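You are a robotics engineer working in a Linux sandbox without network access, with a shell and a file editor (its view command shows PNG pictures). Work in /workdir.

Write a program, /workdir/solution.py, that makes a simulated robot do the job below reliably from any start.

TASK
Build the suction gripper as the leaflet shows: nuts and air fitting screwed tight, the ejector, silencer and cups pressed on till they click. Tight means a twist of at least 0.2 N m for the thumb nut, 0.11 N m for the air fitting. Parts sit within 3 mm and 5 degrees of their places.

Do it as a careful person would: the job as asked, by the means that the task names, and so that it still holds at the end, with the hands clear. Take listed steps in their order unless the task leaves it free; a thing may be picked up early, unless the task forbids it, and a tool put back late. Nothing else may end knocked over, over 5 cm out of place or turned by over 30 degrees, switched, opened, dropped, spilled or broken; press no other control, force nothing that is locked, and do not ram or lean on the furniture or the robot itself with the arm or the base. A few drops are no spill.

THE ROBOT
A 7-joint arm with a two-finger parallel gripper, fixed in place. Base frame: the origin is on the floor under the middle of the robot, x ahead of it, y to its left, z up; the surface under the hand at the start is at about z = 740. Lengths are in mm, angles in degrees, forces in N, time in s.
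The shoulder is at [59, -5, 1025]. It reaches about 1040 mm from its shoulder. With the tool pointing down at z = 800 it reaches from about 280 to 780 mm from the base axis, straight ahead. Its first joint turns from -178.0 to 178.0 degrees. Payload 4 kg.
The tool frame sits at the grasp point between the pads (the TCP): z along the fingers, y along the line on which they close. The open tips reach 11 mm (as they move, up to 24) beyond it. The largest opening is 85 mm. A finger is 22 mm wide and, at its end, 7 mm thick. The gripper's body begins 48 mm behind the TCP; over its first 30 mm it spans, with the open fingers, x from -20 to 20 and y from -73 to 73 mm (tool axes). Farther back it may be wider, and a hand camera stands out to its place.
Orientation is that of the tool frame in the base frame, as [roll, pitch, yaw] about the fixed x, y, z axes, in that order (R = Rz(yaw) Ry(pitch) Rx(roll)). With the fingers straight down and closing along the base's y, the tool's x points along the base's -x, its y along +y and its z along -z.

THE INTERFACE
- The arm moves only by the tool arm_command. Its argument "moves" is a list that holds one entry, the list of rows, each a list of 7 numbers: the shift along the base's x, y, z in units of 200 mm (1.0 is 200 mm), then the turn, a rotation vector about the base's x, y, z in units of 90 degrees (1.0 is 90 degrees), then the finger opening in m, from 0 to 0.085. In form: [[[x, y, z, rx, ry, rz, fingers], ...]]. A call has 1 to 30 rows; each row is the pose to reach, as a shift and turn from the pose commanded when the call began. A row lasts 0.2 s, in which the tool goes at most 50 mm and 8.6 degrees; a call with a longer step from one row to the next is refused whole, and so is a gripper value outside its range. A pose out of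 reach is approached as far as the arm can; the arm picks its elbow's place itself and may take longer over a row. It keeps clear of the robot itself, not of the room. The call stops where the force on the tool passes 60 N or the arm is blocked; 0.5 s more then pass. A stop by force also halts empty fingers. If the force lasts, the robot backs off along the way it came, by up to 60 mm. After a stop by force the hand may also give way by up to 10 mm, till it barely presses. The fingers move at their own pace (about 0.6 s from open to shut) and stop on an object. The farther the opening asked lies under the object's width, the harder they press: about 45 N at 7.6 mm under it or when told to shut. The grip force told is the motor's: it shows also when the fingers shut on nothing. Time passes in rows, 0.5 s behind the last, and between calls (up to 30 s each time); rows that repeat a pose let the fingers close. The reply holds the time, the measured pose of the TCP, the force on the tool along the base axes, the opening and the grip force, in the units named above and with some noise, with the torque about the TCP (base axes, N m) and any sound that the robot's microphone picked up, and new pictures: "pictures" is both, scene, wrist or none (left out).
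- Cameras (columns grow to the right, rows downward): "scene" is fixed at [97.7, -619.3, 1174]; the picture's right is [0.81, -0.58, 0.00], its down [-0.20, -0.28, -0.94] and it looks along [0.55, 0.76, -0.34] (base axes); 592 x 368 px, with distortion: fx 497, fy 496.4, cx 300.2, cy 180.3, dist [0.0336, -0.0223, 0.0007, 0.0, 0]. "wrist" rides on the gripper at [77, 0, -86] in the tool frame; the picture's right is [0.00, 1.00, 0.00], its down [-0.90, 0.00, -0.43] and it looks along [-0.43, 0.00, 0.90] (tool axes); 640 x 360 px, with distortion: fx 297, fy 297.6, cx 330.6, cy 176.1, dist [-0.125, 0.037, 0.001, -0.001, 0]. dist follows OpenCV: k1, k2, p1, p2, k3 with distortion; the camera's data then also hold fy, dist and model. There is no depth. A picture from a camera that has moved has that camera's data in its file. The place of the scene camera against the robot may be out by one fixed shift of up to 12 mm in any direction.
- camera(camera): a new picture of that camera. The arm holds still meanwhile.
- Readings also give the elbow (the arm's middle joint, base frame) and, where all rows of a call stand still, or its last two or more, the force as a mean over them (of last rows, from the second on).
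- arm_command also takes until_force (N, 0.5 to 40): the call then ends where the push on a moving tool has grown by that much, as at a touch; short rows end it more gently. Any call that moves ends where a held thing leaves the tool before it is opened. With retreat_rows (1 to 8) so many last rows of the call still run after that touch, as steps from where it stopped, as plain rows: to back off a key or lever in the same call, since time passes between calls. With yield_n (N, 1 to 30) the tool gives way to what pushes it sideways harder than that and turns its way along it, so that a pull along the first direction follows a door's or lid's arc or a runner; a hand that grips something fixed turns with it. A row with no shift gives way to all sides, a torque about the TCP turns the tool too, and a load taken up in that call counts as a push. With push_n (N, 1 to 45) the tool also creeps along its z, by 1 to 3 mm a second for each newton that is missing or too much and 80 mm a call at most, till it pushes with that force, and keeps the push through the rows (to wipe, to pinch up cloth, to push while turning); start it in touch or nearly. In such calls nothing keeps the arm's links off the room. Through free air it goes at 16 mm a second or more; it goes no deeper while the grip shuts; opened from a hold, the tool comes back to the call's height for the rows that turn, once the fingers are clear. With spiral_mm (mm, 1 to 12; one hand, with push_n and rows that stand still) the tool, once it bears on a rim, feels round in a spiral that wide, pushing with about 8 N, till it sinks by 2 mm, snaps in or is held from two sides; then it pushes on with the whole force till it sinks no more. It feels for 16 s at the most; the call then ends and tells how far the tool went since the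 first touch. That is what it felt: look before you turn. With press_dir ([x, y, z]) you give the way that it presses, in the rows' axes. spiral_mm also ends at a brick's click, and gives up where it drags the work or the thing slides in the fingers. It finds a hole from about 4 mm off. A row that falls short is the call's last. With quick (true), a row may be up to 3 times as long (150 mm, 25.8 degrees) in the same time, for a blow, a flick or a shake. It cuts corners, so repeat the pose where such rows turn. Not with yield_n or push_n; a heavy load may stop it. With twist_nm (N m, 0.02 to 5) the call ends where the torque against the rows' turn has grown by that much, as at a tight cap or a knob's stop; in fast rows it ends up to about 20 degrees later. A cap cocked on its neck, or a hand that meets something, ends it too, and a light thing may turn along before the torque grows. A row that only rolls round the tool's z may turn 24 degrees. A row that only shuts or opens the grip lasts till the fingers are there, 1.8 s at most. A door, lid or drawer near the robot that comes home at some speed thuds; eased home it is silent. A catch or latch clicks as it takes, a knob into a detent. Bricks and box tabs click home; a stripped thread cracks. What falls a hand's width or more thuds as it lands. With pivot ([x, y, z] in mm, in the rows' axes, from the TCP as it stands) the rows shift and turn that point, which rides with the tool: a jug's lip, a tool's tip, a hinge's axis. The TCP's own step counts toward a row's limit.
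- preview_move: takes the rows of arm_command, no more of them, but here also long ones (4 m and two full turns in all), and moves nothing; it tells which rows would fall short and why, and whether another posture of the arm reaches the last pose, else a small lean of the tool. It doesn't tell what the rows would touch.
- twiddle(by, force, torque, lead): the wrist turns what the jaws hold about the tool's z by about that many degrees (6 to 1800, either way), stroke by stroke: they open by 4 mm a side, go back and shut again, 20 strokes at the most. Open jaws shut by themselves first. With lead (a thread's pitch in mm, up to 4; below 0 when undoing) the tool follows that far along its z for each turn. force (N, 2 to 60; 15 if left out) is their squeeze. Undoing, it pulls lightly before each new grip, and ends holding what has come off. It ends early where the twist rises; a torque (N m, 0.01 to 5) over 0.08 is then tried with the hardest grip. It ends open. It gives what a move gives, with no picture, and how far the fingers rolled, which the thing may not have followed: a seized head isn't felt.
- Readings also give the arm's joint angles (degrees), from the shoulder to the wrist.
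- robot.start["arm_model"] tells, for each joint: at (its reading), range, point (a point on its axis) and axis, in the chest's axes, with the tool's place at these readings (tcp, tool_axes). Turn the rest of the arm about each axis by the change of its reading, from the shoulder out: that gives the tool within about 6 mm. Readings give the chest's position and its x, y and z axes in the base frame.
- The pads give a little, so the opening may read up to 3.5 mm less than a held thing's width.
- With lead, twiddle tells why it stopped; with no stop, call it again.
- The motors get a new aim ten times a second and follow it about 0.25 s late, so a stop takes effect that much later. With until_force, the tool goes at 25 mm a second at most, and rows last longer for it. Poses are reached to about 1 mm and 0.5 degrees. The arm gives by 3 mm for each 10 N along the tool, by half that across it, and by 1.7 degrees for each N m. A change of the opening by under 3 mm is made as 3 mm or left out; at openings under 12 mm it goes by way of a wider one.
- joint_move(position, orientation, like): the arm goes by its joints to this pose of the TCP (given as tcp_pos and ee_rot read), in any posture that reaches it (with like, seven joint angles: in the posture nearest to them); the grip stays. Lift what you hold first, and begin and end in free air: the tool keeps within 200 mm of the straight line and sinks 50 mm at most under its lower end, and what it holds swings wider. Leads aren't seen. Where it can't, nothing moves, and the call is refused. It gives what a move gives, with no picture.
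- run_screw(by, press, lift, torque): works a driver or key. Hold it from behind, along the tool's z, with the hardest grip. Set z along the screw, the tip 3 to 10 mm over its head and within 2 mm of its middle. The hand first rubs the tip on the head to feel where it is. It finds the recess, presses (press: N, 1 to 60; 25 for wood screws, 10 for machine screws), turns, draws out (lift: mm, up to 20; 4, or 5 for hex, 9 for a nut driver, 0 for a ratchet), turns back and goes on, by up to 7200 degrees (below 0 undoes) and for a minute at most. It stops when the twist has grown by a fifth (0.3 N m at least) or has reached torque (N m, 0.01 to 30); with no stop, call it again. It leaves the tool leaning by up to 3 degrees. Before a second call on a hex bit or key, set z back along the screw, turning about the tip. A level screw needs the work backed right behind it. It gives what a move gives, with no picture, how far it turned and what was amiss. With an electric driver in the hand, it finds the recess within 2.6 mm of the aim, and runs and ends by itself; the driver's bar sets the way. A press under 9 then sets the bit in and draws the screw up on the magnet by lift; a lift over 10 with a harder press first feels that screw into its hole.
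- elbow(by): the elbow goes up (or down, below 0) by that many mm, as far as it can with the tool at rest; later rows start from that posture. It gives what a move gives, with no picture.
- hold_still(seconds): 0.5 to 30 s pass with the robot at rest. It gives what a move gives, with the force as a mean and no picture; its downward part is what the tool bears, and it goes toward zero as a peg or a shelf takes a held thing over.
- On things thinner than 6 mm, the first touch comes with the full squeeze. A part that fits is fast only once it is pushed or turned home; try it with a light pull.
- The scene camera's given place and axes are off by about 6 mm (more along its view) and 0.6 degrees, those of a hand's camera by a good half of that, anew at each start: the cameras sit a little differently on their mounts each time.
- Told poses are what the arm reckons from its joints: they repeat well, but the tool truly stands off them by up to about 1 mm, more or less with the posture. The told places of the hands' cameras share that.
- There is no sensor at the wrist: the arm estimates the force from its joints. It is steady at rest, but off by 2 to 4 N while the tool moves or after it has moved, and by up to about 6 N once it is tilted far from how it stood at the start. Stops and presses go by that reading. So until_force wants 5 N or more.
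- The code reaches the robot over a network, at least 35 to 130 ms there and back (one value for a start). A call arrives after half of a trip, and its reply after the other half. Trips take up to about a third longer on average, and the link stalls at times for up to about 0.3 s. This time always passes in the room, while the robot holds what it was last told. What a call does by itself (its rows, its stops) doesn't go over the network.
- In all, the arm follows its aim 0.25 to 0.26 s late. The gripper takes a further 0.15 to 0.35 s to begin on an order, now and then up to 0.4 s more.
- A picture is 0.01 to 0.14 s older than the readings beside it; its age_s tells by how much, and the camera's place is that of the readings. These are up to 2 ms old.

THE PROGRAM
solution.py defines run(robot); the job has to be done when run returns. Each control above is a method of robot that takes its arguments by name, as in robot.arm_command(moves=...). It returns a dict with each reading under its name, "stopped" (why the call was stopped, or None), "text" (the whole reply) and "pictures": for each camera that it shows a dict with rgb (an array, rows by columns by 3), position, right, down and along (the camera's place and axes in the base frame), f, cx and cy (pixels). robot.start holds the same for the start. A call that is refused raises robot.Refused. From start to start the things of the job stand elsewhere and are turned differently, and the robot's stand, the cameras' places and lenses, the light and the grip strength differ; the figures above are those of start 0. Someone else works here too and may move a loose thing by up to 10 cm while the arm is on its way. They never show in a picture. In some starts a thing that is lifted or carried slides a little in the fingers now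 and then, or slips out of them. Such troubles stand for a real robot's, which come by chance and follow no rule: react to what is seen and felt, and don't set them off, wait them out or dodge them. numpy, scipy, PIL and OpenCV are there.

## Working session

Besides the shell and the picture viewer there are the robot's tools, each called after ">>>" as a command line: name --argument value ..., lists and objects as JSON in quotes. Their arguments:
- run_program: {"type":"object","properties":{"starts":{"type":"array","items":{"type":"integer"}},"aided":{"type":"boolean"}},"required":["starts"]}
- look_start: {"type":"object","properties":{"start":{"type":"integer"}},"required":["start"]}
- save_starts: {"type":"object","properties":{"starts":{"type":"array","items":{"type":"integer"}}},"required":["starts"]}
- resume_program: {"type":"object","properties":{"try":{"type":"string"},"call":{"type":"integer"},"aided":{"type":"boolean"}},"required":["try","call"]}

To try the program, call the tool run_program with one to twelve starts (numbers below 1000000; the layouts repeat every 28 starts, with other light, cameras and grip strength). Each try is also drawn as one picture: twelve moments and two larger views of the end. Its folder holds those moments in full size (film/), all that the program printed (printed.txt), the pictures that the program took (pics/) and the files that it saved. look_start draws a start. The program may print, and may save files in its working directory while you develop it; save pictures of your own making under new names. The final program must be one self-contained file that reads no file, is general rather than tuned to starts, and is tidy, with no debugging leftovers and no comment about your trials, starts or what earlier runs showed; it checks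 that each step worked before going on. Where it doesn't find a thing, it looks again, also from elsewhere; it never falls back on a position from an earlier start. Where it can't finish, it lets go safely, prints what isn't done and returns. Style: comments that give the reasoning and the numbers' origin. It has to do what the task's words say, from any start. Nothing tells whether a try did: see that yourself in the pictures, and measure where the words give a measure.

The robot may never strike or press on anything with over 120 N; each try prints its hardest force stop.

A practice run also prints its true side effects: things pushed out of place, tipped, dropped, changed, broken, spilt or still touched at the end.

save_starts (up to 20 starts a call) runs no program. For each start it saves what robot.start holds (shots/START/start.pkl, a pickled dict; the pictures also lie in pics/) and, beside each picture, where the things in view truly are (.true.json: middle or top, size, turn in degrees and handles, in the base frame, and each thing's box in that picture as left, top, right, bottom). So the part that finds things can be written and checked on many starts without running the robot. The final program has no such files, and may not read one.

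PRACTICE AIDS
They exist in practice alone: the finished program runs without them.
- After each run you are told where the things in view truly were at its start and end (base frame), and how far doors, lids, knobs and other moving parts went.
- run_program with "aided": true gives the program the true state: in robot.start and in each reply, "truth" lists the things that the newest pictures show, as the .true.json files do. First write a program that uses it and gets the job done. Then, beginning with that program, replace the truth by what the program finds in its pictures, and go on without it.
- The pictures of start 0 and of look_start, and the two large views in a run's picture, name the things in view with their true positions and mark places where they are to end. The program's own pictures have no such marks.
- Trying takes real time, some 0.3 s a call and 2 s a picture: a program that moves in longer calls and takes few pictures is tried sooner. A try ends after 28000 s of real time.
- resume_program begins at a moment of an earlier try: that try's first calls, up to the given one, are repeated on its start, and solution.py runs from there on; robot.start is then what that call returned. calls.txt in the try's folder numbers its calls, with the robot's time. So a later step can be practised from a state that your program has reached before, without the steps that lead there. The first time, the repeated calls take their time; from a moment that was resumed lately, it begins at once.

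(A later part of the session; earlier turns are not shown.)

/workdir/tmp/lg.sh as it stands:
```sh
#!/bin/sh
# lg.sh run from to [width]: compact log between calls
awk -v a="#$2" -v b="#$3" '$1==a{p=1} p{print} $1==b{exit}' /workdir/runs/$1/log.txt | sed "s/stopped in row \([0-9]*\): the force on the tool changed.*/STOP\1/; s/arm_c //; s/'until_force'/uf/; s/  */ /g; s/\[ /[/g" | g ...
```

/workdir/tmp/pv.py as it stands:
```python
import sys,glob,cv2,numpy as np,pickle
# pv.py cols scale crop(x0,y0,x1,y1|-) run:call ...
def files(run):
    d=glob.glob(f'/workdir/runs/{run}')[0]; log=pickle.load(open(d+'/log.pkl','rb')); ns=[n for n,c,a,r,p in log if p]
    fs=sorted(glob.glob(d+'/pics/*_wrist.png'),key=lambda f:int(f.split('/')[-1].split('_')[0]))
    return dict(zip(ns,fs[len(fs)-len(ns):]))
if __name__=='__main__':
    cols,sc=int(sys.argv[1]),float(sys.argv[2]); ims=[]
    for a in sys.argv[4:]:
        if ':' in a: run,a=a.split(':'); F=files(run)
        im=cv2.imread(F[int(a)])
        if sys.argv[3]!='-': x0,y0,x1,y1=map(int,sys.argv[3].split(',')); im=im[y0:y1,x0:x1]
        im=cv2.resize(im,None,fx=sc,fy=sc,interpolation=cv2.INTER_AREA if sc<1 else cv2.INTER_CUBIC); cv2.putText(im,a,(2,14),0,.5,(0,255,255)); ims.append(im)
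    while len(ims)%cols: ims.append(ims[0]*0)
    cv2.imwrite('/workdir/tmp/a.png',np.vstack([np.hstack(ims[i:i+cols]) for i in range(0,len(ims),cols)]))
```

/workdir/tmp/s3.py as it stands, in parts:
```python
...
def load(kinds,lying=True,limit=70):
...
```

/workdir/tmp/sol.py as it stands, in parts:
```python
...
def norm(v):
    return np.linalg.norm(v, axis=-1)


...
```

```bash
cd /workdir && grep -h "left the tool\|slid\|thud" runs/01[459]*/log.txt | cut -c1-220 | head -30; for d in runs/01[459]*; do echo $d $(grep -c "left the tool" $d/log.txt); done | awk '$2>0'; cat tmp/ev.sh
```

```text
  #195 t499.4 arm_c 15  [ 544.1 -267.5  797.7] F [ 1.2 -1.8 -2.2] w0.0 g30.6    stopped in row 13: the held thing left the tool; the commanded pose is now the measured one
  !! put_down Mishap('stopped in row 13: the held thing left the tool; the commanded pose is now the measured one')
 #414 t1449.6 arm_c 17  [ 629.8 -122.1  863.1] F [ 0.6 -0.2  0.1] w0.0 g30.0  PIC  stopped in row 6: the held thing left the tool; the commanded pose is now the measured one
 !! hover Mishap('stopped in row 6: the held thing left the tool; the commanded pose is now the measured one')
PRINT Mishap: stopped in row 6: the held thing left the tool; the commanded pose is now the measured one
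  #447 t1533.8 arm_c 3  [ 665.5 -193.3  797.9] F [-0.3  0.4 -0.7] w9.6 g0.0    stopped in row 3: the held thing left the tool; the commanded pose is now the measured one
 #180 t625.5 arm_c 13  [619.3  68.6 864. ] F [-1.5  0.   0.6] w0.0 g25.2  PIC  stopped in row 5: the held thing left the tool; the commanded pose is now the measured one
 !! hover Mishap('stopped in row 5: the held thing left the tool; the commanded pose is now the measured one')
PRINT Mishap: stopped in row 5: the held thing left the tool; the commanded pose is now the measured one
 #108 t267.6 arm_c 8  [653.4 138.  857.1] F [ 0.  -0.3  1.7] w0.0 g27.1  PIC  stopped in row 5: the held thing left the tool; the commanded pose is now the measured one
 !! hover Mishap('stopped in row 5: the held thing left the tool; the commanded pose is now the measured one')
PRINT Mishap: stopped in row 5: the held thing left the tool; the commanded pose is now the measured one
 #45 t138.2 arm_c 14  [543.  208.5 853. ] F [-0.7  0.5  1.4] w0.0 g29.6  PIC  stopped in row 7: the held thing left the tool; the commanded pose is now the measured one
 !! hover Mishap('stopped in row 7: the held thing left the tool; the commanded pose is now the measured one')
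PRINT Mishap: stopped in row 7: the held thing left the tool; the commanded pose is now the measured one
  #214 t893.3 arm_c 15  [601.6 300.4 784.9] F [-2.5  0.1  3.3] w0.0 g27.2    stopped in row 15: the held thing left the tool; the commanded pose is now the measured one
  !! put_down Mishap('stopped in row 15: the held thing left the tool; the commanded pose is now the measured one')
  #231 t972.8 arm_c 21  [ 577.9 -205.4  798.1] F [-0.1 -0.8 -0.4] w0.0 g25.3    stopped in row 10: the held thing left the tool; the commanded pose is now the measured one
  !! put_down Mishap('stopped in row 10: the held thing left the tool; the commanded pose is now the measured one')
  #62 t196.8 arm_c 8  [485.2 401.4 804.5] F [-1.3  0.4 -1.3] w85.1 g0.1  PIC {'heard': 'thud'} 
  #63 t199.2 arm_c 8  [358.3 373.8 818.3] F [-0.1 -0.2 -1.1] w85.1 g0.1  PIC {'heard': 'thud, thud, thud, thud'} 
 #98 t297.1 arm_c 19  [718.5  92.9 884.4] F [ 0.4  1.6 -0.1] w0.0 g23.1  PIC  stopped in row 11: the held thing left the tool; the commanded pose is now the measured one
 !! hover Mishap('stopped in row 11: the held thing left the tool; the commanded pose is now the measured one')
PRINT Mishap: stopped in row 11: the held thing left the tool; the commanded pose is now the measured one
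runs/014_start11 6
runs/014_start3 3
runs/015_start32 3
runs/015_start38 5
runs/019_start29 2
runs/019_start44 3
#!/bin/sh
# ev.sh run [grep pattern]: story of the takes
grep -E "=== |> take|< plan_put_down|< put_down|!!|< enter|> survey" /workdir/runs/$1/log.txt | sed 's/  */ /g; s/\[ /[/g; s/> take //; s/< plan_put_down/   ->/; s/< put_down/   =/; s/ (.*)$//; s/\.[0-9]\([] ]\)/\1/g' | cut -c1-140 | awk '/===/{printf "\n%s %s:",$3,$4; next} /<G0/&&/^ *</{printf " FIT"; next} /< enter/{printf " in%s",$3; next} /^ *->/{printf " -> %s %s",$6,$9; next} /^ *=/{printf " %s",$0; next} {printf "\n   %s",$0}'; echo
```

```bash
cd /workdir && cat > tmp/mv.py <<'P'
# who was moved by someone: truth jumps of parts that the hand had not been near
import sys,pickle,glob,numpy as np
for d in sorted(glob.glob('runs/'+sys.argv[1])):
    L=pickle.load(open(d+'/log.pkl','rb'))
    seen=[]  # (name,pos,call)
    out=[]
    first={}
    for n,c,a,r,pic in L:
        for t in r.get('truth',[]):
            p=np.array(t['centre']); nm=t['name']
            if any(k in nm for k in('board','leaflet','bin','shirt','rack','manifold')): continue
            if p[2]>786: continue
            m=[s for s in seen if s[0]==nm and np.linalg.norm(s[1]-p)<12]
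            if m: m[0][1]=p; m[0][2]=n; continue
            seen.append([nm,p,n])
            if n>24:
                # was the hand (shut) near here before?
                near=[l[0] for l in L if l[0]<=n and np.linalg.norm(np.array(l[3]['tcp_pos'])-p)<50 and l[3]['grasp_force']>10]
                if not near: out.append(f"#{n} {nm} {p}")
    print(d,out)
P
python3 tmp/mv.py '01[459]*' | cut -c1-260
```

```text
runs/014_start1 []
runs/014_start11 []
runs/014_start15 ['#131 cup stem [834. 442. 756.]', '#199 bronze filter [646. 126. 771.]', '#199 bronze filter [674. 170. 771.]', '#305 ejector cartridge [451. -36. 751.]']
runs/014_start16 ['#221 bronze filter [661. -11. 771.]', '#221 bronze filter [662.  53. 771.]']
runs/014_start3 ['#180 thumb nut [621. 123. 765.]', '#201 silencer [ 537. -260.  762.]']
runs/014_start5 []
runs/014_start8 []
runs/014_start9 []
runs/015_start16 ['#180 bronze filter [660. -17. 771.]', '#180 bronze filter [661.  47. 771.]', '#265 ejector cartridge [ 746. -237.  761.]']
runs/015_start28 []
runs/015_start30 []
runs/015_start32 []
runs/015_start34 ['#311 suction cup [425.  -8. 764.]']
runs/015_start35 ['#39 bronze filter [509. 233. 757.]', '#68 cup stem [460. 196. 759.]', '#158 cup stem [758. 231. 759.]']
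runs/015_start38 ['#45 bronze filter [505. 266. 757.]']
runs/015_start40 []
runs/015_start41 ['#289 silencer [ 667. -179.  762.]']
runs/015_start42 []
runs/015_start8 ['#51 bronze filter [638. 452. 757.]', '#64 cup stem [529. 381. 762.]']
runs/015_start9 []
runs/019_start17 []
runs/019_start18 []
runs/019_start19 []
runs/019_start29 []
runs/019_start31 []
runs/019_start33 []
runs/019_start36 []
runs/019_start37 []
runs/019_start39 []
runs/019_start43 ['#62 cup stem [378. 338.  28.]', '#62 bronze filter [456. 566.  60.]', '#63 cup stem [-125.  335.    9.]', '#63 bronze filter [684. 636.   8.]', '#64 bronze filter [711. 598.   8.]']
runs/019_start44 ['#98 cup stem [693. 146. 779.]', '#191 bronze filter [661. -17. 771.]', '#191 bronze filter [662.  47. 771.]']
runs/019_start68 ['#27 bronze filter [607. 413. 757.]']
```

```bash
cd /workdir && python3 - <<'P'
import pickle,numpy as np
for run,name,calls in (('015_start35','stem',(20,70)),('015_start35','stem',(120,160)),('015_start8','stem',(20,66)),('019_start43','filter',(10,52))):
    L=pickle.load(open(f'runs/{run}/log.pkl','rb')); print(run); last=None
    seen=[]
    for n,c,a,r,pic in L:
        if n>calls[1]: break
        for t in r.get('truth',[]):
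            if name in t['name']:
                p=np.array(t['centre'])
                m=[s for s in seen if np.linalg.norm(s[0]-p)<6]
                if m: m[0][2]=n
                else: seen.append([p,n,n])
    for s in seen: print('  ',s)
P
```

```text
015_start35
   [array([668., 157., 779.]), 1, 70]
   [array([468., 234., 779.]), 1, 67]
   [array([743., 266., 779.]), 1, 70]
   [array([620., 195., 779.]), 1, 70]
   [array([460., 196., 759.]), 68, 70]
015_start35
   [array([668., 157., 779.]), 1, 109]
   [array([468., 234., 779.]), 1, 67]
   [array([743., 266., 779.]), 1, 157]
   [array([620., 195., 779.]), 1, 122]
   [array([460., 196., 759.]), 68, 135]
   [array([668., 157., 791.]), 110, 110]
   [array([658.,  12., 827.]), 111, 112]
   [array([659.,  13., 807.]), 113, 160]
   [array([620., 195., 792.]), 123, 123]
   [array([658., -52., 827.]), 124, 125]
   [array([659., -52., 807.]), 126, 160]
   [array([460., 199., 772.]), 136, 136]
   [array([588., 217., 785.]), 137, 138]
   [array([589., 214., 779.]), 139, 148]
   [array([589., 214., 791.]), 149, 149]
   [array([607.,  13., 827.]), 150, 151]
   [array([607.,  13., 807.]), 152, 160]
   [array([758., 231., 759.]), 158, 160]
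015_start8
   [array([385., 390., 769.]), 1, 66]
   [array([540., 416., 779.]), 1, 63]
   [array([712., 295., 779.]), 1, 66]
   [array([558., 465., 779.]), 1, 66]
   [array([529., 381., 762.]), 64, 66]
019_start43
   [array([727., 234., 757.]), 1, 29]
   [array([795., 209., 757.]), 1, 42]
   [array([689., 223., 757.]), 1, 23]
   [array([451., 365., 748.]), 1, 52]
   [array([631., 218., 757.]), 24, 52]
   [array([727., 235., 769.]), 30, 30]
   [array([750.,  89., 805.]), 31, 32]
   [array([749.,  89., 791.]), 33, 33]
   [array([749.,  88., 771.]), 34, 52]
   [array([795., 209., 769.]), 43, 43]
   [array([548., 349., 768.]), 44, 44]
   [array([548., 348., 758.]), 45, 52]
```

```bash
cd /workdir && tmp/lg.sh 015_start35 61 70 200; echo; tmp/lg.sh 015_start35 153 160 200; echo; tmp/lg.sh 015_start8 55 66 200;  echo; tmp/lg.sh 019_start43 21 27 200
```

```text
 #61 t177.5 2 [658.8 -52.2 828.3] F [0.5 1.1 -1.1] w15.5 g37.9 
 #62 t180.9 14 {uf: 6} [658.6 -52.1 813.9] F [0.8 0.4 -0.2] w15.5 g37.7 
#63 t182.1 1 [658.7 -52.1 813.8] F [0.4 0.5 -0.2] w29.2 g0.1 
#64 t183.9 6 [658.5 -51.5 859.2] F [-0.1 0.2 -0.2] w29.2 g0.1 PIC 
 [filt 0.65]=== STEP 3 fit filter (-32, -47.5)
> fetch filter 0.00
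 > choose filter ()
 < plan_grasp <G1 [524.5 98.8 784.5] lean10 yaw-45 w16/29 c19.6 d0.0>
 < plan_grasp <G0 [509.8 233. 780.1] lean0 yaw-30 w16/29 c0.0 d0.0>
 < choose <filter [509.8 233. 756.8] ax[0 0 100] s0.25>
 #65 t188.4 14 [488.7 147.3 832.8] F [2.1 0.2 0.4] w85.3 g0.1 PIC 
 #66 t190.3 6 [556.6 258.7 820.3] F [2.1 1.5 0.8] w85.3 g0.1 PIC 
 #67 t192.3 6 [424.5 273.9 851.3] F [0.4 0.7 -0. ] w85.3 g0.0 PIC 
 found 1s <thumb nut [476.9 289.8 756.8] ax[0 0 100] s0.47> <filter [509.7 232.6 756.8] ax[0 0 100] s0.43> <stem [467.8 233.7 778.8] ax[0 0 100] s0.53> | gone thumb nut filter stem
 < plan_grasp <G0 [509.7 232.6 780.1] lean0 yaw-30 w16/29 c0.0 d0.0>
 > in_the_way <filter [509.7 232.6 756.8] ax[0 0 100] s0.43> <G0 [509.7 232.6 780.1] lean0 yaw-30 w16/29 c0.0 d0.0>
 #68 t196.4 9 [509.3 232.3 800. ] F [0.9 1.2 0.6] w28.8 g0.3 
 #69 t198.0 5 {uf: 9} [509.7 232.8 785.7] F [2.2 -0.2 0.9] w28.8 g0.0 
 #70 t199.6 5 {uf: 8} [510. 232.8 779.9] F [1.8 -0.6 0.8] w28.8 g0.0 

#153 t393.7 1 [606.7 11.9 827.1] F [1.1 -0.4 1.8] w25.6 g0.0 
#154 t395.3 5 [606.6 12.3 872. ] F [1.2 1.5 1.7] w25.6 g0.1 PIC 
 [stem 1.00]=== STEP 8 fit stem (32, -47.5)
> fetch stem 0.00
 > choose stem ()
 < plan_grasp <G1 [740.9 256.9 788.4] lean20 yaw-105 w12/25 c12.2 d0.0>
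 < choose <stem [743.4 266.4 778.9] ax[0 0 100] s0.56>
 #155 t399.6 15 [714.3 183.1 854.6] F [0.8 0.7 1.2] w85.3 g0.1 PIC 
 #156 t401.6 5 [784. 283.9 849.4] F [2.6 1.4 0.5] w85.3 g0.1 PIC 
 #157 t403.5 6 [663. 315.9 873.1] F [1.3 0.2 0.8] w85.3 g0.0 PIC 
 found 2s <stem [742.8 265.7 778.9] ax[0 0 100] s0.59> | gone stem
 < plan_grasp <G1 [740.2 256.2 788.4] lean20 yaw-105 w12/25 c12.2 d0.0>
 > in_the_way <stem [742.8 265.7 778.9] ax[0 0 100] s0.59> <G1 [740.2 256.2 788.4] lean20 yaw-105 w12/25 c12.2 d0.0>
 #158 t410.1 18 [740. 255.8 807.9] F [0.6 2.2 -0.6] w25.2 g0.1 
 #159 t411.7 5 {uf: 9} [740.3 257. 795.4] F [1.5 2.5 3.3] w25.2 g0.2 
 #160 t413.5 6 {uf: 8} [742.5 257.3 793.8] F [1.9 3. 7.6] w25.2 g1.0 

 #55 t158.3 7 [579.4 470.7 993.8] F [1. -0.6 -0.1] w85.0 g0.1 PIC 
 found 3s <thumb nut [660.8 491. 756.7] ax[0 0 100] s0.33> <filter [629.4 458.7 756.7] ax[0 0 100] s0.28> <stem [711.5 294.7 778.7] ax[0 0 100] s0.44> | gone thumb nut stem
 > choose filter ()
 < plan_grasp <G1 [628.3 458.1 777.8] lean20 yaw30 w16/29 c14.1 d0.3>
 < plan_grasp <G1 [480.9 315.1 778.5] lean20 yaw90 w16/29 c18.2 d0.0>
 < choose <filter [629.4 458.7 756.7] ax[0 0 100] s0.28>
 #56 t164.1 7 [629.9 370.4 833.3] F [0.2 -0.8 -0.1] w85.0 g0.0 PIC 
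 #57 t166.0 6 [668.7 489.8 848.8] F [0.3 -1.9 0.4] w85.0 g0.1 PIC 
 #58 t168.0 6 [545. 476.6 833.3] F [0.8 -1.1 1.1] w85.0 g0.0 PIC 
 found 1s <thumb nut [661.5 489.4 756.7] ax[0 0 100] s0.51> <filter [629.7 458.7 756.7] ax[0 0 100] s0.39> | gone thumb nut filter
 < plan_grasp <G1 [628.6 457.6 777. ] lean10 yaw45 w16/29 c14.1 d0.3>
 > in_the_way <filter [629.7 458.7 756.7] ax[0 0 100] s0.39> <G1 [628.6 457.6 777. ] lean10 yaw45 w16/29 c14.1 d0.3>
 #59 t171.3 4 [629.2 456.9 796.6] F [-1.5 -0.6 0.7] w29.0 g0.1 
 #60 t172.9 5 {uf: 9} [628.4 457.7 783.1] F [-0.6 -0.1 1.8] w29.0 g0.2 
 #61 t174.7 6 {uf: 8} [628.6 457.7 777.2] F [-0.1 -0.6 1.8] w29.0 g0.1 
 #62 t176.1 1 [628.6 457.6 777.2] F [0. -0.7 2. ] w15.7 g36.9 
 #63 t177.2 3 [628.4 457.4 789.6] F [1.1 -1. -1.7] w15.7 g36.8 
 > put_down
 < plan_put_down <G1 [483.7 422.6 777.5] lean10 yaw45 w16/28 c0.8 d0.3>
 #64 t179.9 8 [483.7 422.5 787.4] F [-0.2 -0.3 -0.2] w15.7 g36.7 
 #65 t182.3 9 {uf: 6} [483.9 422.8 777.6] F [0.6 -1.7 1.8] w15.7 g37.1 
 #66 t183.5 1 [484. 422.8 777.7] F [0.6 -1.6 1.8] w28.0 g0.0 

 #21 t64.2 9 [745.3 227.4 897.9] F [-0.9 0.7 -0.1] w85.1 g0.1 PIC 
 #22 t66.2 7 [745.3 412.6 898.2] F [-0.9 0.2 -0.1] w85.1 g0.1 PIC 
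slab [95. 63.1] 17 [718.6 98.8 788.2] yaw170.63 tilt0.0 share0.91
slab [165 310] 12 [658.2 130.8 750.2] yaw0.07 tilt0.0 share0.90
slab [92 38] 12 [543.1 130.7 764.2] yaw90.05 tilt0.2 share0.97
slab [92 38] 12 [543.1 130.7 764.2] yaw-89.95 tilt0.2 share0.97
found 140s <cup [687.2 -138.4 765.3] ax[0 0 100] s0.52> <cup [555.2 -47.5 765.2] ax[0 0 100] s0.47> <cup [496. -77.4 765.2] ax[0 0 100] s0.44> <cup [878.7 -160.8 757.4] ax[8 -11 -99] s0.36> <ejector [
=== STEP 1 fit filter (-32, 4.5)
> fetch filter 0.00
 > choose filter ()
 < plan_grasp <G0 [726.8 234.9 780.4] lean0 yaw-90 w16/29 c3.0 d0.0>
 < plan_grasp <G0 [688.9 223.9 780.4] lean0 yaw-15 w16/29 c0.0 d0.0>
 < plan_grasp <G1 [795.5 210.9 778. ] lean20 yaw45 w16/29 c13.6 d0.5>
 < plan_grasp <G1 [441.8 370.2 768. ] lean27 yaw150 w16/29 c18.3 d5.3>
 < choose <filter [688.9 223.9 757.2] ax[0 0 100] s0.42>
 #23 t99.2 12 [654.1 141.6 826.6] F [-1.1 -0.2 -0.1] w85.1 g0.1 PIC 
 #24 t101.6 8 [735.4 242.9 813.6] F [-1.7 0.6 -0.3] w85.1 g0.1 PIC 
 #25 t104.1 8 [607.8 268.8 826.4] F [-0.8 -0.6 -1.4] w85.1 g0.1 PIC 
 found 2s <filter [726.6 234.5 757.2] ax[0 0 100] s0.43> | gone filter filter
 < plan_grasp <G0 [726.6 234.5 780.4] lean0 yaw-90 w16/29 c2.3 d0.0>
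 > in_the_way <filter [726.6 234.5 757.2] ax[0 0 100] s0.43> <G0 [726.6 234.5 780.4] lean0 yaw-90 w16/29 c2.3 d0.0>
 #26 t110.7 17 [726.4 234.5 800.3] F [-1.6 -0.3 -0.3] w29.1 g0.1 
 #27 t112.3 5 {uf: 9} [726.5 234.4 786.1] F [-1.1 -0.1 0.4] w29.1 g0.0 
```

```bash
cd /workdir && cat src/50_part.py src/30_view.py
```

```text
# ---------------------------------------------------------------- the small parts

# How a contour shows in a picture.
BY_COLOUR, BY_CONTRAST, DARK_INSIDE = 0, 1, 2


class Kind:
    """A turned part. `profile` lists (height, radius) from the end that goes down; `coloured` is
    the range of heights that has the colour, the rest being steel; `holes` are (height, radius)."""

    def __init__(self, name, colour, spot, profile, grips, coloured=(-1, 99), holes=(), either_end=False,
                 may_drop=0.0, give=0.5, squash=0.0, least_score=0.2):
        self.name, self.colour, self.spot, self.either_end = name, colour, spot, either_end
        self.least_score = least_score
        self.grips, self.may_drop, self.give, self.squash = grips, may_drop, give, squash
        heights, self.radii = np.array(profile, float).T
        self.length, self.radius = heights[-1], self.radii.max()
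        self.heights = heights + 1e-3 * np.arange(len(heights))
        self.coloured, self.holes = coloured, holes
        self.mark = (max(coloured[0], 0) + min(coloured[1], self.length)) / 2
        self.contours = None

    def radius_at(self, height):
        return np.interp(height, self.heights, self.radii, left=0, right=0)

    def first_hit(self, points, eye):
        """For rays from the eye through the points: whether they meet the part, how far beyond
        the points, and whether that spot is coloured."""
        beyond = np.arange(-self.length - self.radius, self.length + self.radius, 0.5)
        path = points[:, None] + unit(points - eye)[:, None] * beyond[:, None]
        inside = np.hypot(path[..., 0], path[..., 1]) < self.radius_at(path[..., 2])
        first, hit = inside.argmax(1), inside.any(1)
        height = path[np.arange(len(points)), first, 2]
        return hit, np.where(hit, beyond[first], np.inf), hit & (height > self.coloured[0]) & (height < self.coloured[1])

    def contour(self, slant):
        """72 points of the contours seen from 190 mm at `slant` degrees off the axis (towards +y):
        place, outward normal, how the contour shows, and the length that each point stands for."""
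        eye = np.array([0, 190 * np.sin(np.radians(slant)), 190 * np.cos(np.radians(slant)) + self.length / 2])
        points, tangents, holes = [], [], []
        for index, (height, radius) in enumerate([*zip(self.heights, self.radii), *self.holes]):
            for way in heading(np.linspace(0, 360, int(4.2 * radius), endpoint=False)):
                points.append(radius * way + height * UP)
                tangents.append(np.cross(way, UP))
                holes.append(index >= len(self.heights))
        for side in (-1, 1):
            for height in np.arange(0.75, self.length, 1.5):
                points.append([side * self.radius_at(height), 0, height])
                tangents.append([side * (self.radius_at(height + 0.2) - self.radius_at(height - 0.2)), 0, 0.4])
                holes.append(False)
        points, holes = np.array(points), np.array(holes)
        normals = np.cross(unit(tangents), unit(points - eye))
        lengths = 1.5 * norm(normals)
        normals = unit(normals)
        normals[holes] *= np.sign(np.sum(normals * points * [1, 1, 0], -1))[holes, None]
        hit_in, depth_in, colour_in = self.first_hit(points - 0.4 * normals, eye)
        hit_out, depth_out, colour_out = self.first_hit(points + 0.4 * normals, eye)
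        normals[~holes & np.where(colour_in != colour_out, colour_out, hit_out & ~hit_in)] *= -1
        outer = (hit_in != hit_out) | (colour_in != colour_out)
        in_front = np.minimum(depth_in, depth_out) > -1.5
        corner = in_front & hit_in & hit_out & (np.abs(points[:, 1]) > 0.01) & (np.minimum(depth_in, depth_out) < 1.5)
        shows = np.where(holes, DARK_INSIDE, np.where(colour_in != colour_out, BY_COLOUR, BY_CONTRAST))
        lengths *= np.where(holes, 2.0 * corner, np.where(outer, 1.0, 0.4 * corner))
        picks = np.searchsorted(np.cumsum(lengths), (np.arange(72) + 0.5) / 72 * lengths.sum())
        return points[picks] - self.length / 2 * UP, normals[picks], shows[picks], lengths.sum() / 72

    def evidence(self, view, centres, axes, width):
        """How well a view bears out each of many poses, probing `width` mm to both sides of the
        contours: the sum over the contour's length, and the length that was in sight."""
        if self.contours is None:
            self.contours = [np.array(c, np.float32) for c in zip(*map(self.contour, range(0, 181, 10)))]
        centres, axes = view.eye.to_local(centres), axes @ view.eye.axes
        across = unit(np.cross(axes, centres) + 1e-6)
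        frames = np.stack([across, np.cross(axes, across), axes], 1).astype(np.float32)
        points, normals, shows, length = (c[np.round(angle(axes, -centres) / 10).astype(int)] for c in self.contours)
        points, normals = points @ frames + centres[:, None].astype(np.float32), width * normals @ frames
        maps = view.maps(self.colour)
        inner, outer = (sample(maps, view.camera.pixels(points + side * normals)) for side in (-1, 1))
        colour, shade, bench = np.moveaxis(inner - outer, -1, 0)[:3]
        contrast = np.hypot(shade, bench)
        value = np.where(shows == BY_COLOUR, colour, np.where(shows == DARK_INSIDE, np.tanh(-shade / 2), np.tanh(contrast) - 0.3 * inner[..., 2]))
        seen = inner[..., 3] * outer[..., 3]
        return length * np.sum(seen * (value - 0.2), 1), length * seen.sum(1)


FILTER = Kind("filter", "bronze", 5.5, [(0, 8), (14, 8)], grips=(6, 8), either_end=True, may_drop=6)
STEM = Kind("stem", "gold", 3, [(0, 8.5), (9, 8.5), (9, 11.8), (12, 11.8), (12, 6.2), (47, 6.2), (49, 4), (58, 4)],
            grips=(24, 32), coloured=(49, 99), least_score=0.08)
NUT = Kind("thumb nut", "gold", 9, [(0, 13.5), (14, 13.5)], grips=(5.5, 7), holes=[(0, 4), (14, 4)],
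           either_end=True, may_drop=6)
FITTING = Kind("air fitting", "red", 4, [(0, 6), (7, 6), (7, 10.7), (28, 10.7), (28, 9), (32, 9)], grips=(20,),
               coloured=(28.2, 99))
EJECTOR = Kind("ejector", "green", 11, [(0, 9), (22, 9), (22, 10.8), (47, 10.8), (47, 6), (55, 6)], grips=(34,))
SILENCER = Kind("silencer", "white", 9, [(0, 11.5), (27, 11.5), (30, 9)], grips=(12, 17), holes=[(0, 6.5)], may_drop=1)
CUP = Kind("cup", "blue", 11, [(0, 8.8), (9, 8.8), (11.5, 13.3), (14.5, 13.3), (16.7, 10), (19, 14.4), (22, 14.4),
                               (24, 10.5), (30, 16)], grips=(12, 17), give=3.0, squash=14.0)
KINDS = [CUP, EJECTOR, NUT, FILTER, FITTING, STEM, SILENCER]


class Part:
    """A part's middle and its axis, which points to the end that is to go up."""

    def __init__(self, kind, centre, axis, score=0.0):
        self.kind, self.centre, self.axis, self.score = kind, np.array(centre, float), unit(axis), score

    @property
    def stands(self):
        return self.axis[2] > 0.99999

    def to_base(self, frame):
        return Part(self.kind, frame.to_base(self.centre), frame.axes @ self.axis, self.score)

    def to_local(self, frame):
        return Part(self.kind, frame.to_local(self.centre), self.axis @ frame.axes, self.score)

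    def at(self, height):
        return self.centre + np.multiply.outer(height - self.kind.length / 2, self.axis)

    def distance(self, points):
        """How far points lie outside the cylinder that wraps the part."""
        along = np.clip((points - self.centre) @ self.axis, -self.kind.length / 2, self.kind.length / 2)
        off = points - self.centre - np.multiply.outer(along, self.axis)
        beyond = off @ self.axis
        across = np.sqrt(np.maximum(np.sum(off ** 2, -1) - beyond ** 2, 0))
        return np.hypot(beyond, np.maximum(across - self.kind.radius_at(np.clip(along + self.kind.length / 2, 0.01, self.kind.length - 0.01)), 0))

    def showing(self, view):
        """How much of the part's colour a view has where its top would be; NaN if out of sight."""
        height = min(self.kind.coloured[1], self.kind.length) - 2
        values = view.at(view.maps(self.kind.colour)[..., 0],
                         self.at(height) + 0.65 * self.kind.radius_at(height) * heading(np.arange(0, 360, 30)))
        return mean_of_seen(values) if np.isfinite(values).sum() > 3 else np.nan

    def surface(self, spacing=2.0):
        heights = np.union1d(np.arange(0, self.kind.length, spacing), self.kind.heights)
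        first, second = basis(self.axis)
        ring = heading(np.arange(0, 360, 5 * spacing)) @ np.array([first, second, self.axis])
        return (self.at(heights)[:, None] + self.kind.radius_at(heights)[:, None, None] * ring).reshape(-1, 3)


class Fitter:
    """Fits one kind of part, which has to rest on the `ground` (a Relief), to some views."""

    # Stages of the search: (probe width, scatter) in mm.
    COARSE = [(4, 3), (3.5, 2.5), (3, 2), (2.5, 1.5), (2, 1.5), (2, 1), (1.5, 1), (1.5, 0.8), (1, 0.7)]
    FINE = [(1.2, 0.8), (1, 0.6), (1, 0.5), (0.8, 0.4), (0.8, 0.4), (0.8, 0.3), (0.8, 0.25), (0.8, 0.2)]

    def __init__(self, kind, views, ground):
        self.kind, self.views, self.ground = kind, views, ground

    def rims(self, centres, axes):
        """Points on the part's rims, among them the lowest of each."""
        level = unit(np.cross(axes, UP + 1e-6))
        ring = heading(np.arange(0, 360, 45)) @ np.stack([level, np.cross(axes, level), axes], 1)
        middles = centres[:, None] + (self.kind.heights - self.kind.length / 2)[:, None] * axes[:, None]
        return (middles[:, :, None] + self.kind.radii[:, None, None] * ring[:, None]).reshape(len(centres), -1, 3)

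    def misfit(self, centres, axes):
        """How far poses sink into the ground or float over it; its steps are known to 2 or 3 mm.
        Both halves of a part need a support, but the second may be a thing that is not mapped."""
        rims = self.rims(centres, axes)
        gaps = np.maximum(rims[..., 2] - self.ground.with_margin(3)[self.ground.cells(rims)], 0)
        ahead = np.sum((rims - centres[:, None]) * (axes * [1, 1, 0] + [1e-6, 0, 0])[:, None], -1) > 0
        first, second = np.sort([np.where(half, gaps, 99).min(1) for half in (ahead, ~ahead)], 0)
        return np.maximum(self.ground.rise(rims, -2), 0) + first + np.minimum(second, 8) / 3

    def scores(self, centres, axes, width):
        total, length = np.sum([self.kind.evidence(view, centres, axes, width) for view in self.views], 0)
        return total - 0.03 * length * np.minimum(self.misfit(centres, axes), 10)

    def climb(self, centres, axes, stages, shifts=np.eye(3), swings=np.eye(3)):
        """Improves several poses side by side. At each stage it scatters trial poses round each one,
        along the given directions of shift and swing, and moves it to the mean of the best."""
        chance = np.random.default_rng(0)
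        lever = np.hypot(self.kind.length / 2.5, self.kind.radius / 2)
        for width, scatter in stages:
            steps = chance.normal(0, scatter, (2, 20, 3))
            steps = np.hstack([steps, -steps])
            trial_centres = centres[:, None] + steps[0] @ shifts
            trial_axes = unit(axes[:, None] + steps[1] @ swings / lever)
            value = self.scores(trial_centres.reshape(-1, 3), trial_axes.reshape(-1, 3), width)
            best = np.argsort(-value.reshape(len(centres), -1))[:, :6, None]
            centres = np.take_along_axis(trial_centres, best, 1).mean(1)
            axes = unit(np.take_along_axis(trial_axes, best, 1).mean(1))
        return centres, axes

    def best(self, centres, axes):
        """The best of some poses as a Part. Its score is the evidence per length of contour."""
        value = self.scores(centres, axes, 1.0)
        centre, axis = centres[value.argmax()], axes[value.argmax()]
        length = sum(self.kind.evidence(view, centre[None], axis[None], 1.0)[1][0] for view in self.views)
        return Part(self.kind, centre, -axis if self.kind.either_end and axis[2] < 0 else axis, value.max() / (length + 20))

    def from_spot(self, spot):
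        """Fits a part, lying any way, whose coloured stretch was seen near `spot`."""
        kind, index = self.kind, np.arange(400)
        rise = 1 - index / 399 * (1 if kind.either_end else 2)
        axes = heading(137.508 * index) * np.sqrt(1 - rise ** 2)[:, None] + rise[:, None] * UP   # an even spiral
        centres = spot - (kind.mark - kind.length / 2) * axes
        sight = sum(unit(view.eye.origin - spot) for view in self.views)
        for _ in range(2):     # a spot is least sure along the line of sight
            centres = centres + self.ground.rise(self.rims(centres, axes), 0)[:, None] * sight / sight[2]
        value = self.scores(centres, axes, 3.0)
        seeds = []
        for _ in range(7):
            seeds.append(value.argmax())
            value[angle(axes, axes[seeds[-1]]) < 25] = -np.inf
        part = self.best(*self.climb(centres[seeds], axes[seeds], self.COARSE))
        # Ends that look alike are told apart only in the fine fit, so it tries both ways round.
        part = self.best(*self.climb(np.array([part.centre] * 2), np.array([part.axis, -part.axis]), self.FINE))
        # A small tilt cannot last: the lowest thing to lean on tips a nut by 15 degrees.
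        standing = self.standing(part.at(kind.mark))
        if (norm(standing.at(kind.mark) - part.at(kind.mark)) < kind.radius + 4
                and standing.score > np.interp(angle(part.axis, UP), [10, 13, 45], [0.6, 0.85, 1]) * part.score):
            return standing
        return part

    def standing(self, place):
        """Fits a part that stands on its lower end near a place."""
        foot = self.ground.with_margin(2)[self.ground.cells(place)]
        centre = np.array([[*place[:2], foot + self.kind.length / 2]])
        return self.best(*self.climb(centre, UP[None], self.COARSE[1::2] + self.FINE + self.FINE[-2:], np.diag([1, 1, 0]), np.zeros((3, 3))))


def colour_spots(kind, views, lowest, highest):
    """Places in space where the views agree on a spot of a kind's colour and size, best first."""
    images, lines = [], []
    for view in views:
        size = kind.spot * view.camera.focal[0] / (view.eye.origin[2] - lowest - 20)
        colour = view.maps(kind.colour)[..., 0] * view.free
        image = blurred(colour, size) - blurred(colour, 2 * size)
        images.append(image)
        rows, columns = np.nonzero((image > 0.07) & (image == cv2.dilate(image, np.ones((9, 9), np.uint8))))
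        if len(rows):
            rays = view.camera.rays(np.column_stack([columns, rows])) @ view.eye.axes.T
            rays = rays[rays[:, 2] < -0.4]
            lengths = (np.arange(lowest, highest, 1.5) - view.eye.origin[2]) / rays[:, 2:]
            lines.append(view.eye.origin + rays[:, None] * lengths[..., None])
    if not lines:
        return []
    lines = np.vstack(lines)
    values = np.array([view.at(np.minimum(image, 0.3), lines) for view, image in zip(views, images)])
    second = np.sort(np.nan_to_num(values), 0)[-2]            # it takes two views to fix a place
    agreement = mean_of_seen(values) + second
    rows, best = np.arange(len(lines)), agreement.argmax(1)
    return [lines[row, best[row]] for row in np.argsort(-agreement[rows, best]) if second[row, best[row]] > 0.06]


def blurred(image, size):
    """Nearly a Gaussian blur, at a cost that does not grow with its size."""
    width = 2 * int(size) + 1
    for _ in range(3):
        image = cv2.blur(image, (width, width))
    return image


# ---------------------------------------------------------------- pictures

class Camera:
    """The hand camera: its lens, its mount (a Frame in tool axes, which the calibration corrects)
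    and the colour that it gives to the grey board."""

    def __init__(self, picture, tool):
        self.focal = np.array([picture["f"], picture.get("fy", picture["f"])], np.float32)
        self.middle = np.array([picture["cx"], picture["cy"]], np.float32)
        self.dist = [float(k) for k in picture.get("dist", np.zeros(5))]
        axes = Rotation.from_matrix(np.column_stack([picture["right"], picture["down"], picture["along"]]))
        self.mount = self.told_mount = tool.to_local_frame(Frame(picture["position"], axes.as_matrix()))
        self.neutral = np.ones(3, np.float32)

    def pixels(self, local):
        depth = np.maximum(local[..., 2], 1.0)
        x, y = local[..., 0] / depth, local[..., 1] / depth
        k1, k2, p1, p2, k3 = self.dist
        r2 = np.minimum(x * x + y * y, 3.0)     # the polynomial is only good inside the picture
        gain = 1 + r2 * (k1 + r2 * (k2 + r2 * k3))
        return np.stack([x * gain + 2 * p1 * x * y + p2 * (r2 + 2 * x * x),
                         y * gain + 2 * p2 * x * y + p1 * (r2 + 2 * y * y)], -1) * self.focal + self.middle

    def rays(self, pixels):
        matrix = np.array([[self.focal[0], 0, self.middle[0]], [0, self.focal[1], self.middle[1]], [0, 0, 1]])
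        flat = cv2.undistortPoints(np.asarray(pixels, float).reshape(-1, 1, 2), matrix, np.array(self.dist))[:, 0]
        return unit(np.column_stack([flat, np.ones(len(flat))]))


class View:
    """A picture of the hand camera. Its pose is the tool's pose times the mount: the told place
    of the camera is up to 10 mm out."""

    def __init__(self, camera, rgb, tool, opening):
        self.camera, self.rgb, self.tool, self.opening = camera, np.ascontiguousarray(rgb), tool, opening
        self.grey = self.rgb.astype(np.float32).mean(-1)
        self.refresh()

    def refresh(self):
        """Takes up a new calibration."""
        self.eye = self.tool.to_base_frame(self.camera.mount)
        self.known_maps = {}
        self.free = np.ones(self.grey.shape, np.uint8)
        fingers = [self.tool.to_base(box_corners(box)) for box in hand_boxes(self.opening)[:12]]
        self.free = cv2.erode(self.without(fingers), np.ones((7, 7), np.uint8))

    def project(self, points):
        return self.camera.pixels(self.eye.to_local(points))

    def without(self, covers):
        """The mask of the pixels that neither the fingers nor these convex bodies cover."""
        mask = self.free.copy()
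        for corners in covers:
            cv2.fillConvexPoly(mask, cv2.convexHull(np.round(self.project(corners)).astype(np.int32)), 0)
        return mask

    def sees(self, points):
        """Whether points lie in the picture and off the fingers."""
        return sample(self.free, self.project(points), cv2.INTER_NEAREST) > 0

    def at(self, image, points):
        """An image's values where points show; NaN for those out of sight."""
        return np.where(self.sees(points), sample(image, self.project(points)), np.nan)

    def colour(self, name):
        """How surely each pixel has a colour, from 0 to 1. With the grey board as neutral, warmth
        is log(red / blue) and green is the log of green over the other two. The cups have a warmth
        of -1.2; the bench a green of 0.17, the ejector 0.55. The warm things differ in green over
        warmth: brass 0.3, bronze 0.16, orange cloth 0, the fitting's red ring -0.28."""
        smooth = cv2.GaussianBlur(self.rgb.astype(np.float32), (0, 0), 0.6)
        r, g, b = cv2.split(np.log((smooth + 8) / self.camera.neutral))
        warmth, green = r - b, g - (r + b) / 2
        if name == "blue":
            return ramp(-warmth, 0.15, 0.95)
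        if name == "green":
            return ramp(green, 0.2, 0.45) * ramp(warmth, 0.3, 0.1)
        if name == "bench":
            return ramp(green, 0.04, 0.13) * ramp(green, 0.42, 0.32) * ramp(np.abs(warmth), 0.45, 0.3)
        if name == "white":
            around = cv2.medianBlur(cv2.resize(self.grey, None, fx=0.25, fy=0.25).astype(np.uint8), 31)
            bright = (self.grey + 8) / (cv2.resize(around, self.grey.shape[::-1]).astype(np.float32) + 8)
            return ramp(bright, 1.0, 1.45) * ramp(np.hypot(warmth - 0.1, 3 * green), 0.5, 0.25)
        warm = ramp(warmth, 0.2, 0.95)
        weight = warm * warm * warm
        hue = cv2.blur(green * weight, (5, 5)) / (cv2.blur(warmth * weight, (5, 5)) + 1e-3)
        return warm * {"gold": ramp(hue, 0.19, 0.25),
                       "bronze": ramp(hue, 0.05, 0.11) * ramp(hue, 0.28, 0.22),
                       "red": ramp(hue, -0.08, -0.17)}[name]

    def maps(self, name):
        """What the contours of a part are matched with: its colour, the brightness in steps of
        30 %, the bench's colour, and the mask of the pixels in sight."""
        if name not in self.known_maps:
            shade = np.log(cv2.GaussianBlur(self.grey, (0, 0), 0.6) + 15) / 0.3
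            self.known_maps = {name: cv2.merge([self.colour(name), shade, self.colour("bench"),
                                                self.free.astype(np.float32)])}
        return self.known_maps[name]


def ramp(values, zero, one):
    return np.clip((values - zero) / (one - zero), 0, 1)


def sample(image, pixels, mode=cv2.INTER_LINEAR):
    """An image's values at pixels of any shape; 0 outside."""
    flat = np.asarray(pixels, np.float32).reshape(-1, 2)
    padded = np.concatenate([flat, np.zeros((-len(flat) % 1024 + 1024, 2), np.float32)])
    values = cv2.remap(image, padded.reshape(-1, 1024, 2), None, mode)
    return values.reshape(len(padded), -1)[:len(flat)].reshape(pixels.shape[:-1] + image.shape[2:])


def mean_of_seen(values):
    """The mean along the first axis without the NaNs; 0 where there is nothing else."""
    return np.nansum(values, 0) / np.maximum(np.sum(~np.isnan(values), 0), 1)


def level_grid(centre, half, cell, height):
    """Points of a level grid; the first index runs along x, the second along y."""
    x, y = (np.arange(-(h // cell), h // cell + 1) * cell + c for c, h in zip(centre, half))
    return np.stack([*np.meshgrid(x, y, indexing="ij"), np.full((len(x), len(y)), float(height))], -1)


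def disc(radius):
    return (norm(level_grid((0, 0), (radius, radius), 1, 0)) <= radius + 0.3).astype(np.uint8)
```

```bash
cd /workdir && tmp/lg.sh 019_start68 255 264 250; python3 tmp/pv.py 2 1 - 019_start68:260 019_start68:261 019_start68:262 019_start68:14; grep -n "fitting" runs/019_start68/log.txt | cut -c1-100 | head
```

```text
 #255 t920.6 2 [532.2 52.5 831.5] F [-1.6 -1.4 0.8] w41.2 g0.1 
 #256 t979.9 twidd {'by': 750, 'torque': 0.32, 'lead': 1.25} [532.7 51.8 829.9] F [-1.5 -1.7 0.2] w41.2 g0.1 Tz0.25 yaw154.3 {'fingers rolled': 730.0, 'strokes': 5} 
 #257 t980.9 2 [532.1 52.6 829.3] F [-0.9 -1. 0. ] w41.2 g0.1 
 #258 t1047.4 twidd {'by': 750, 'torque': 0.32, 'lead': 1.25} [532.1 51.7 826.9] F [-2.5 -1.6 -0.6] w41.2 g0.1 Tz-0.02 yaw-129.3 {'fingers rolled': 682.0, 'strokes': 6} the twist at the wrist rose to the torque asked for
#259 t1049.0 5 [532. 51.7 871.8] F [-2.2 -0.6 0.9] w41.2 g0.0 PIC 
 [thum 1.00]=== STEP 12 fit air fitting (40, 41.5)
> fetch air fitting 0.00
 > choose air fitting ()
 < choose <air fitting [467.8 124.8 760.3] ax[-17 -98 1] s0.33>
 #260 t1055.0 23 [431.8 40.8 831.7] F [-2.3 -0.3 0.3] w85.3 g0.1 PIC 
 #261 t1057.6 9 [550.6 149.3 868.2] F [-1. -1.4 -0.6] w85.3 g0.0 PIC 
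 #262 t1060.5 11 [391.4 171.1 831.2] F [-2.3 -1.3 0.4] w85.3 g0.1 PIC 
 found 2s <air fitting [467.9 124.7 760.2] ax[-15 -99 1] s0.30> | gone air fitting
 > in_the_way <air fitting [467.9 124.7 760.2] ax[-15 -99 1] s0.30> None
 !! fetch Unfinished('there is no room to take the air fitting')
PRINT Not finished, as there is no room to take the air fitting. Not fitted: air fitting, ejector, silencer, cup, cup, cup, cup.
#263 t1064.8 5 [391.2 170.8 1000.1] F [-1.5 -0.8 -0.7] w85.3 g0.0 
#264 t1066.8 joint {'position': [490.1, 50.0, 1064.9], 'orientation': [180.0, -11.999999999999991, 0.0], 'like': [6.632514615138462, 20, 0, 90, 0, 60, 0]} [489.9 50. 1064.8] F [-1.9 -0.5 1.4] w85.3 g0.0 
44:found 122s <cup [ 539.6 -134.3  764.5] ax[  0   0 100] s0.47> <cup [ 627.6 -146.4  764.5] ax[  0 
505: [thum 1.00]=== STEP 12 fit air fitting (40, 41.5)
506:> fetch air fitting 0.00
507: > choose air fitting ()
508: < choose <air fitting [467.8 124.8 760.3] ax[-17 -98   1] s0.33>
513:  found 2s <air fitting [467.9 124.7 760.2] ax[-15 -99   1] s0.30> | gone air fitting
514: > in_the_way <air fitting [467.9 124.7 760.2] ax[-15 -99   1] s0.30> None
515: !! fetch Unfinished('there is no room to take the air fitting')
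516:PRINT Not finished, as there is no room to take the air fitting. Not fitted: air fitting, ejecto
```

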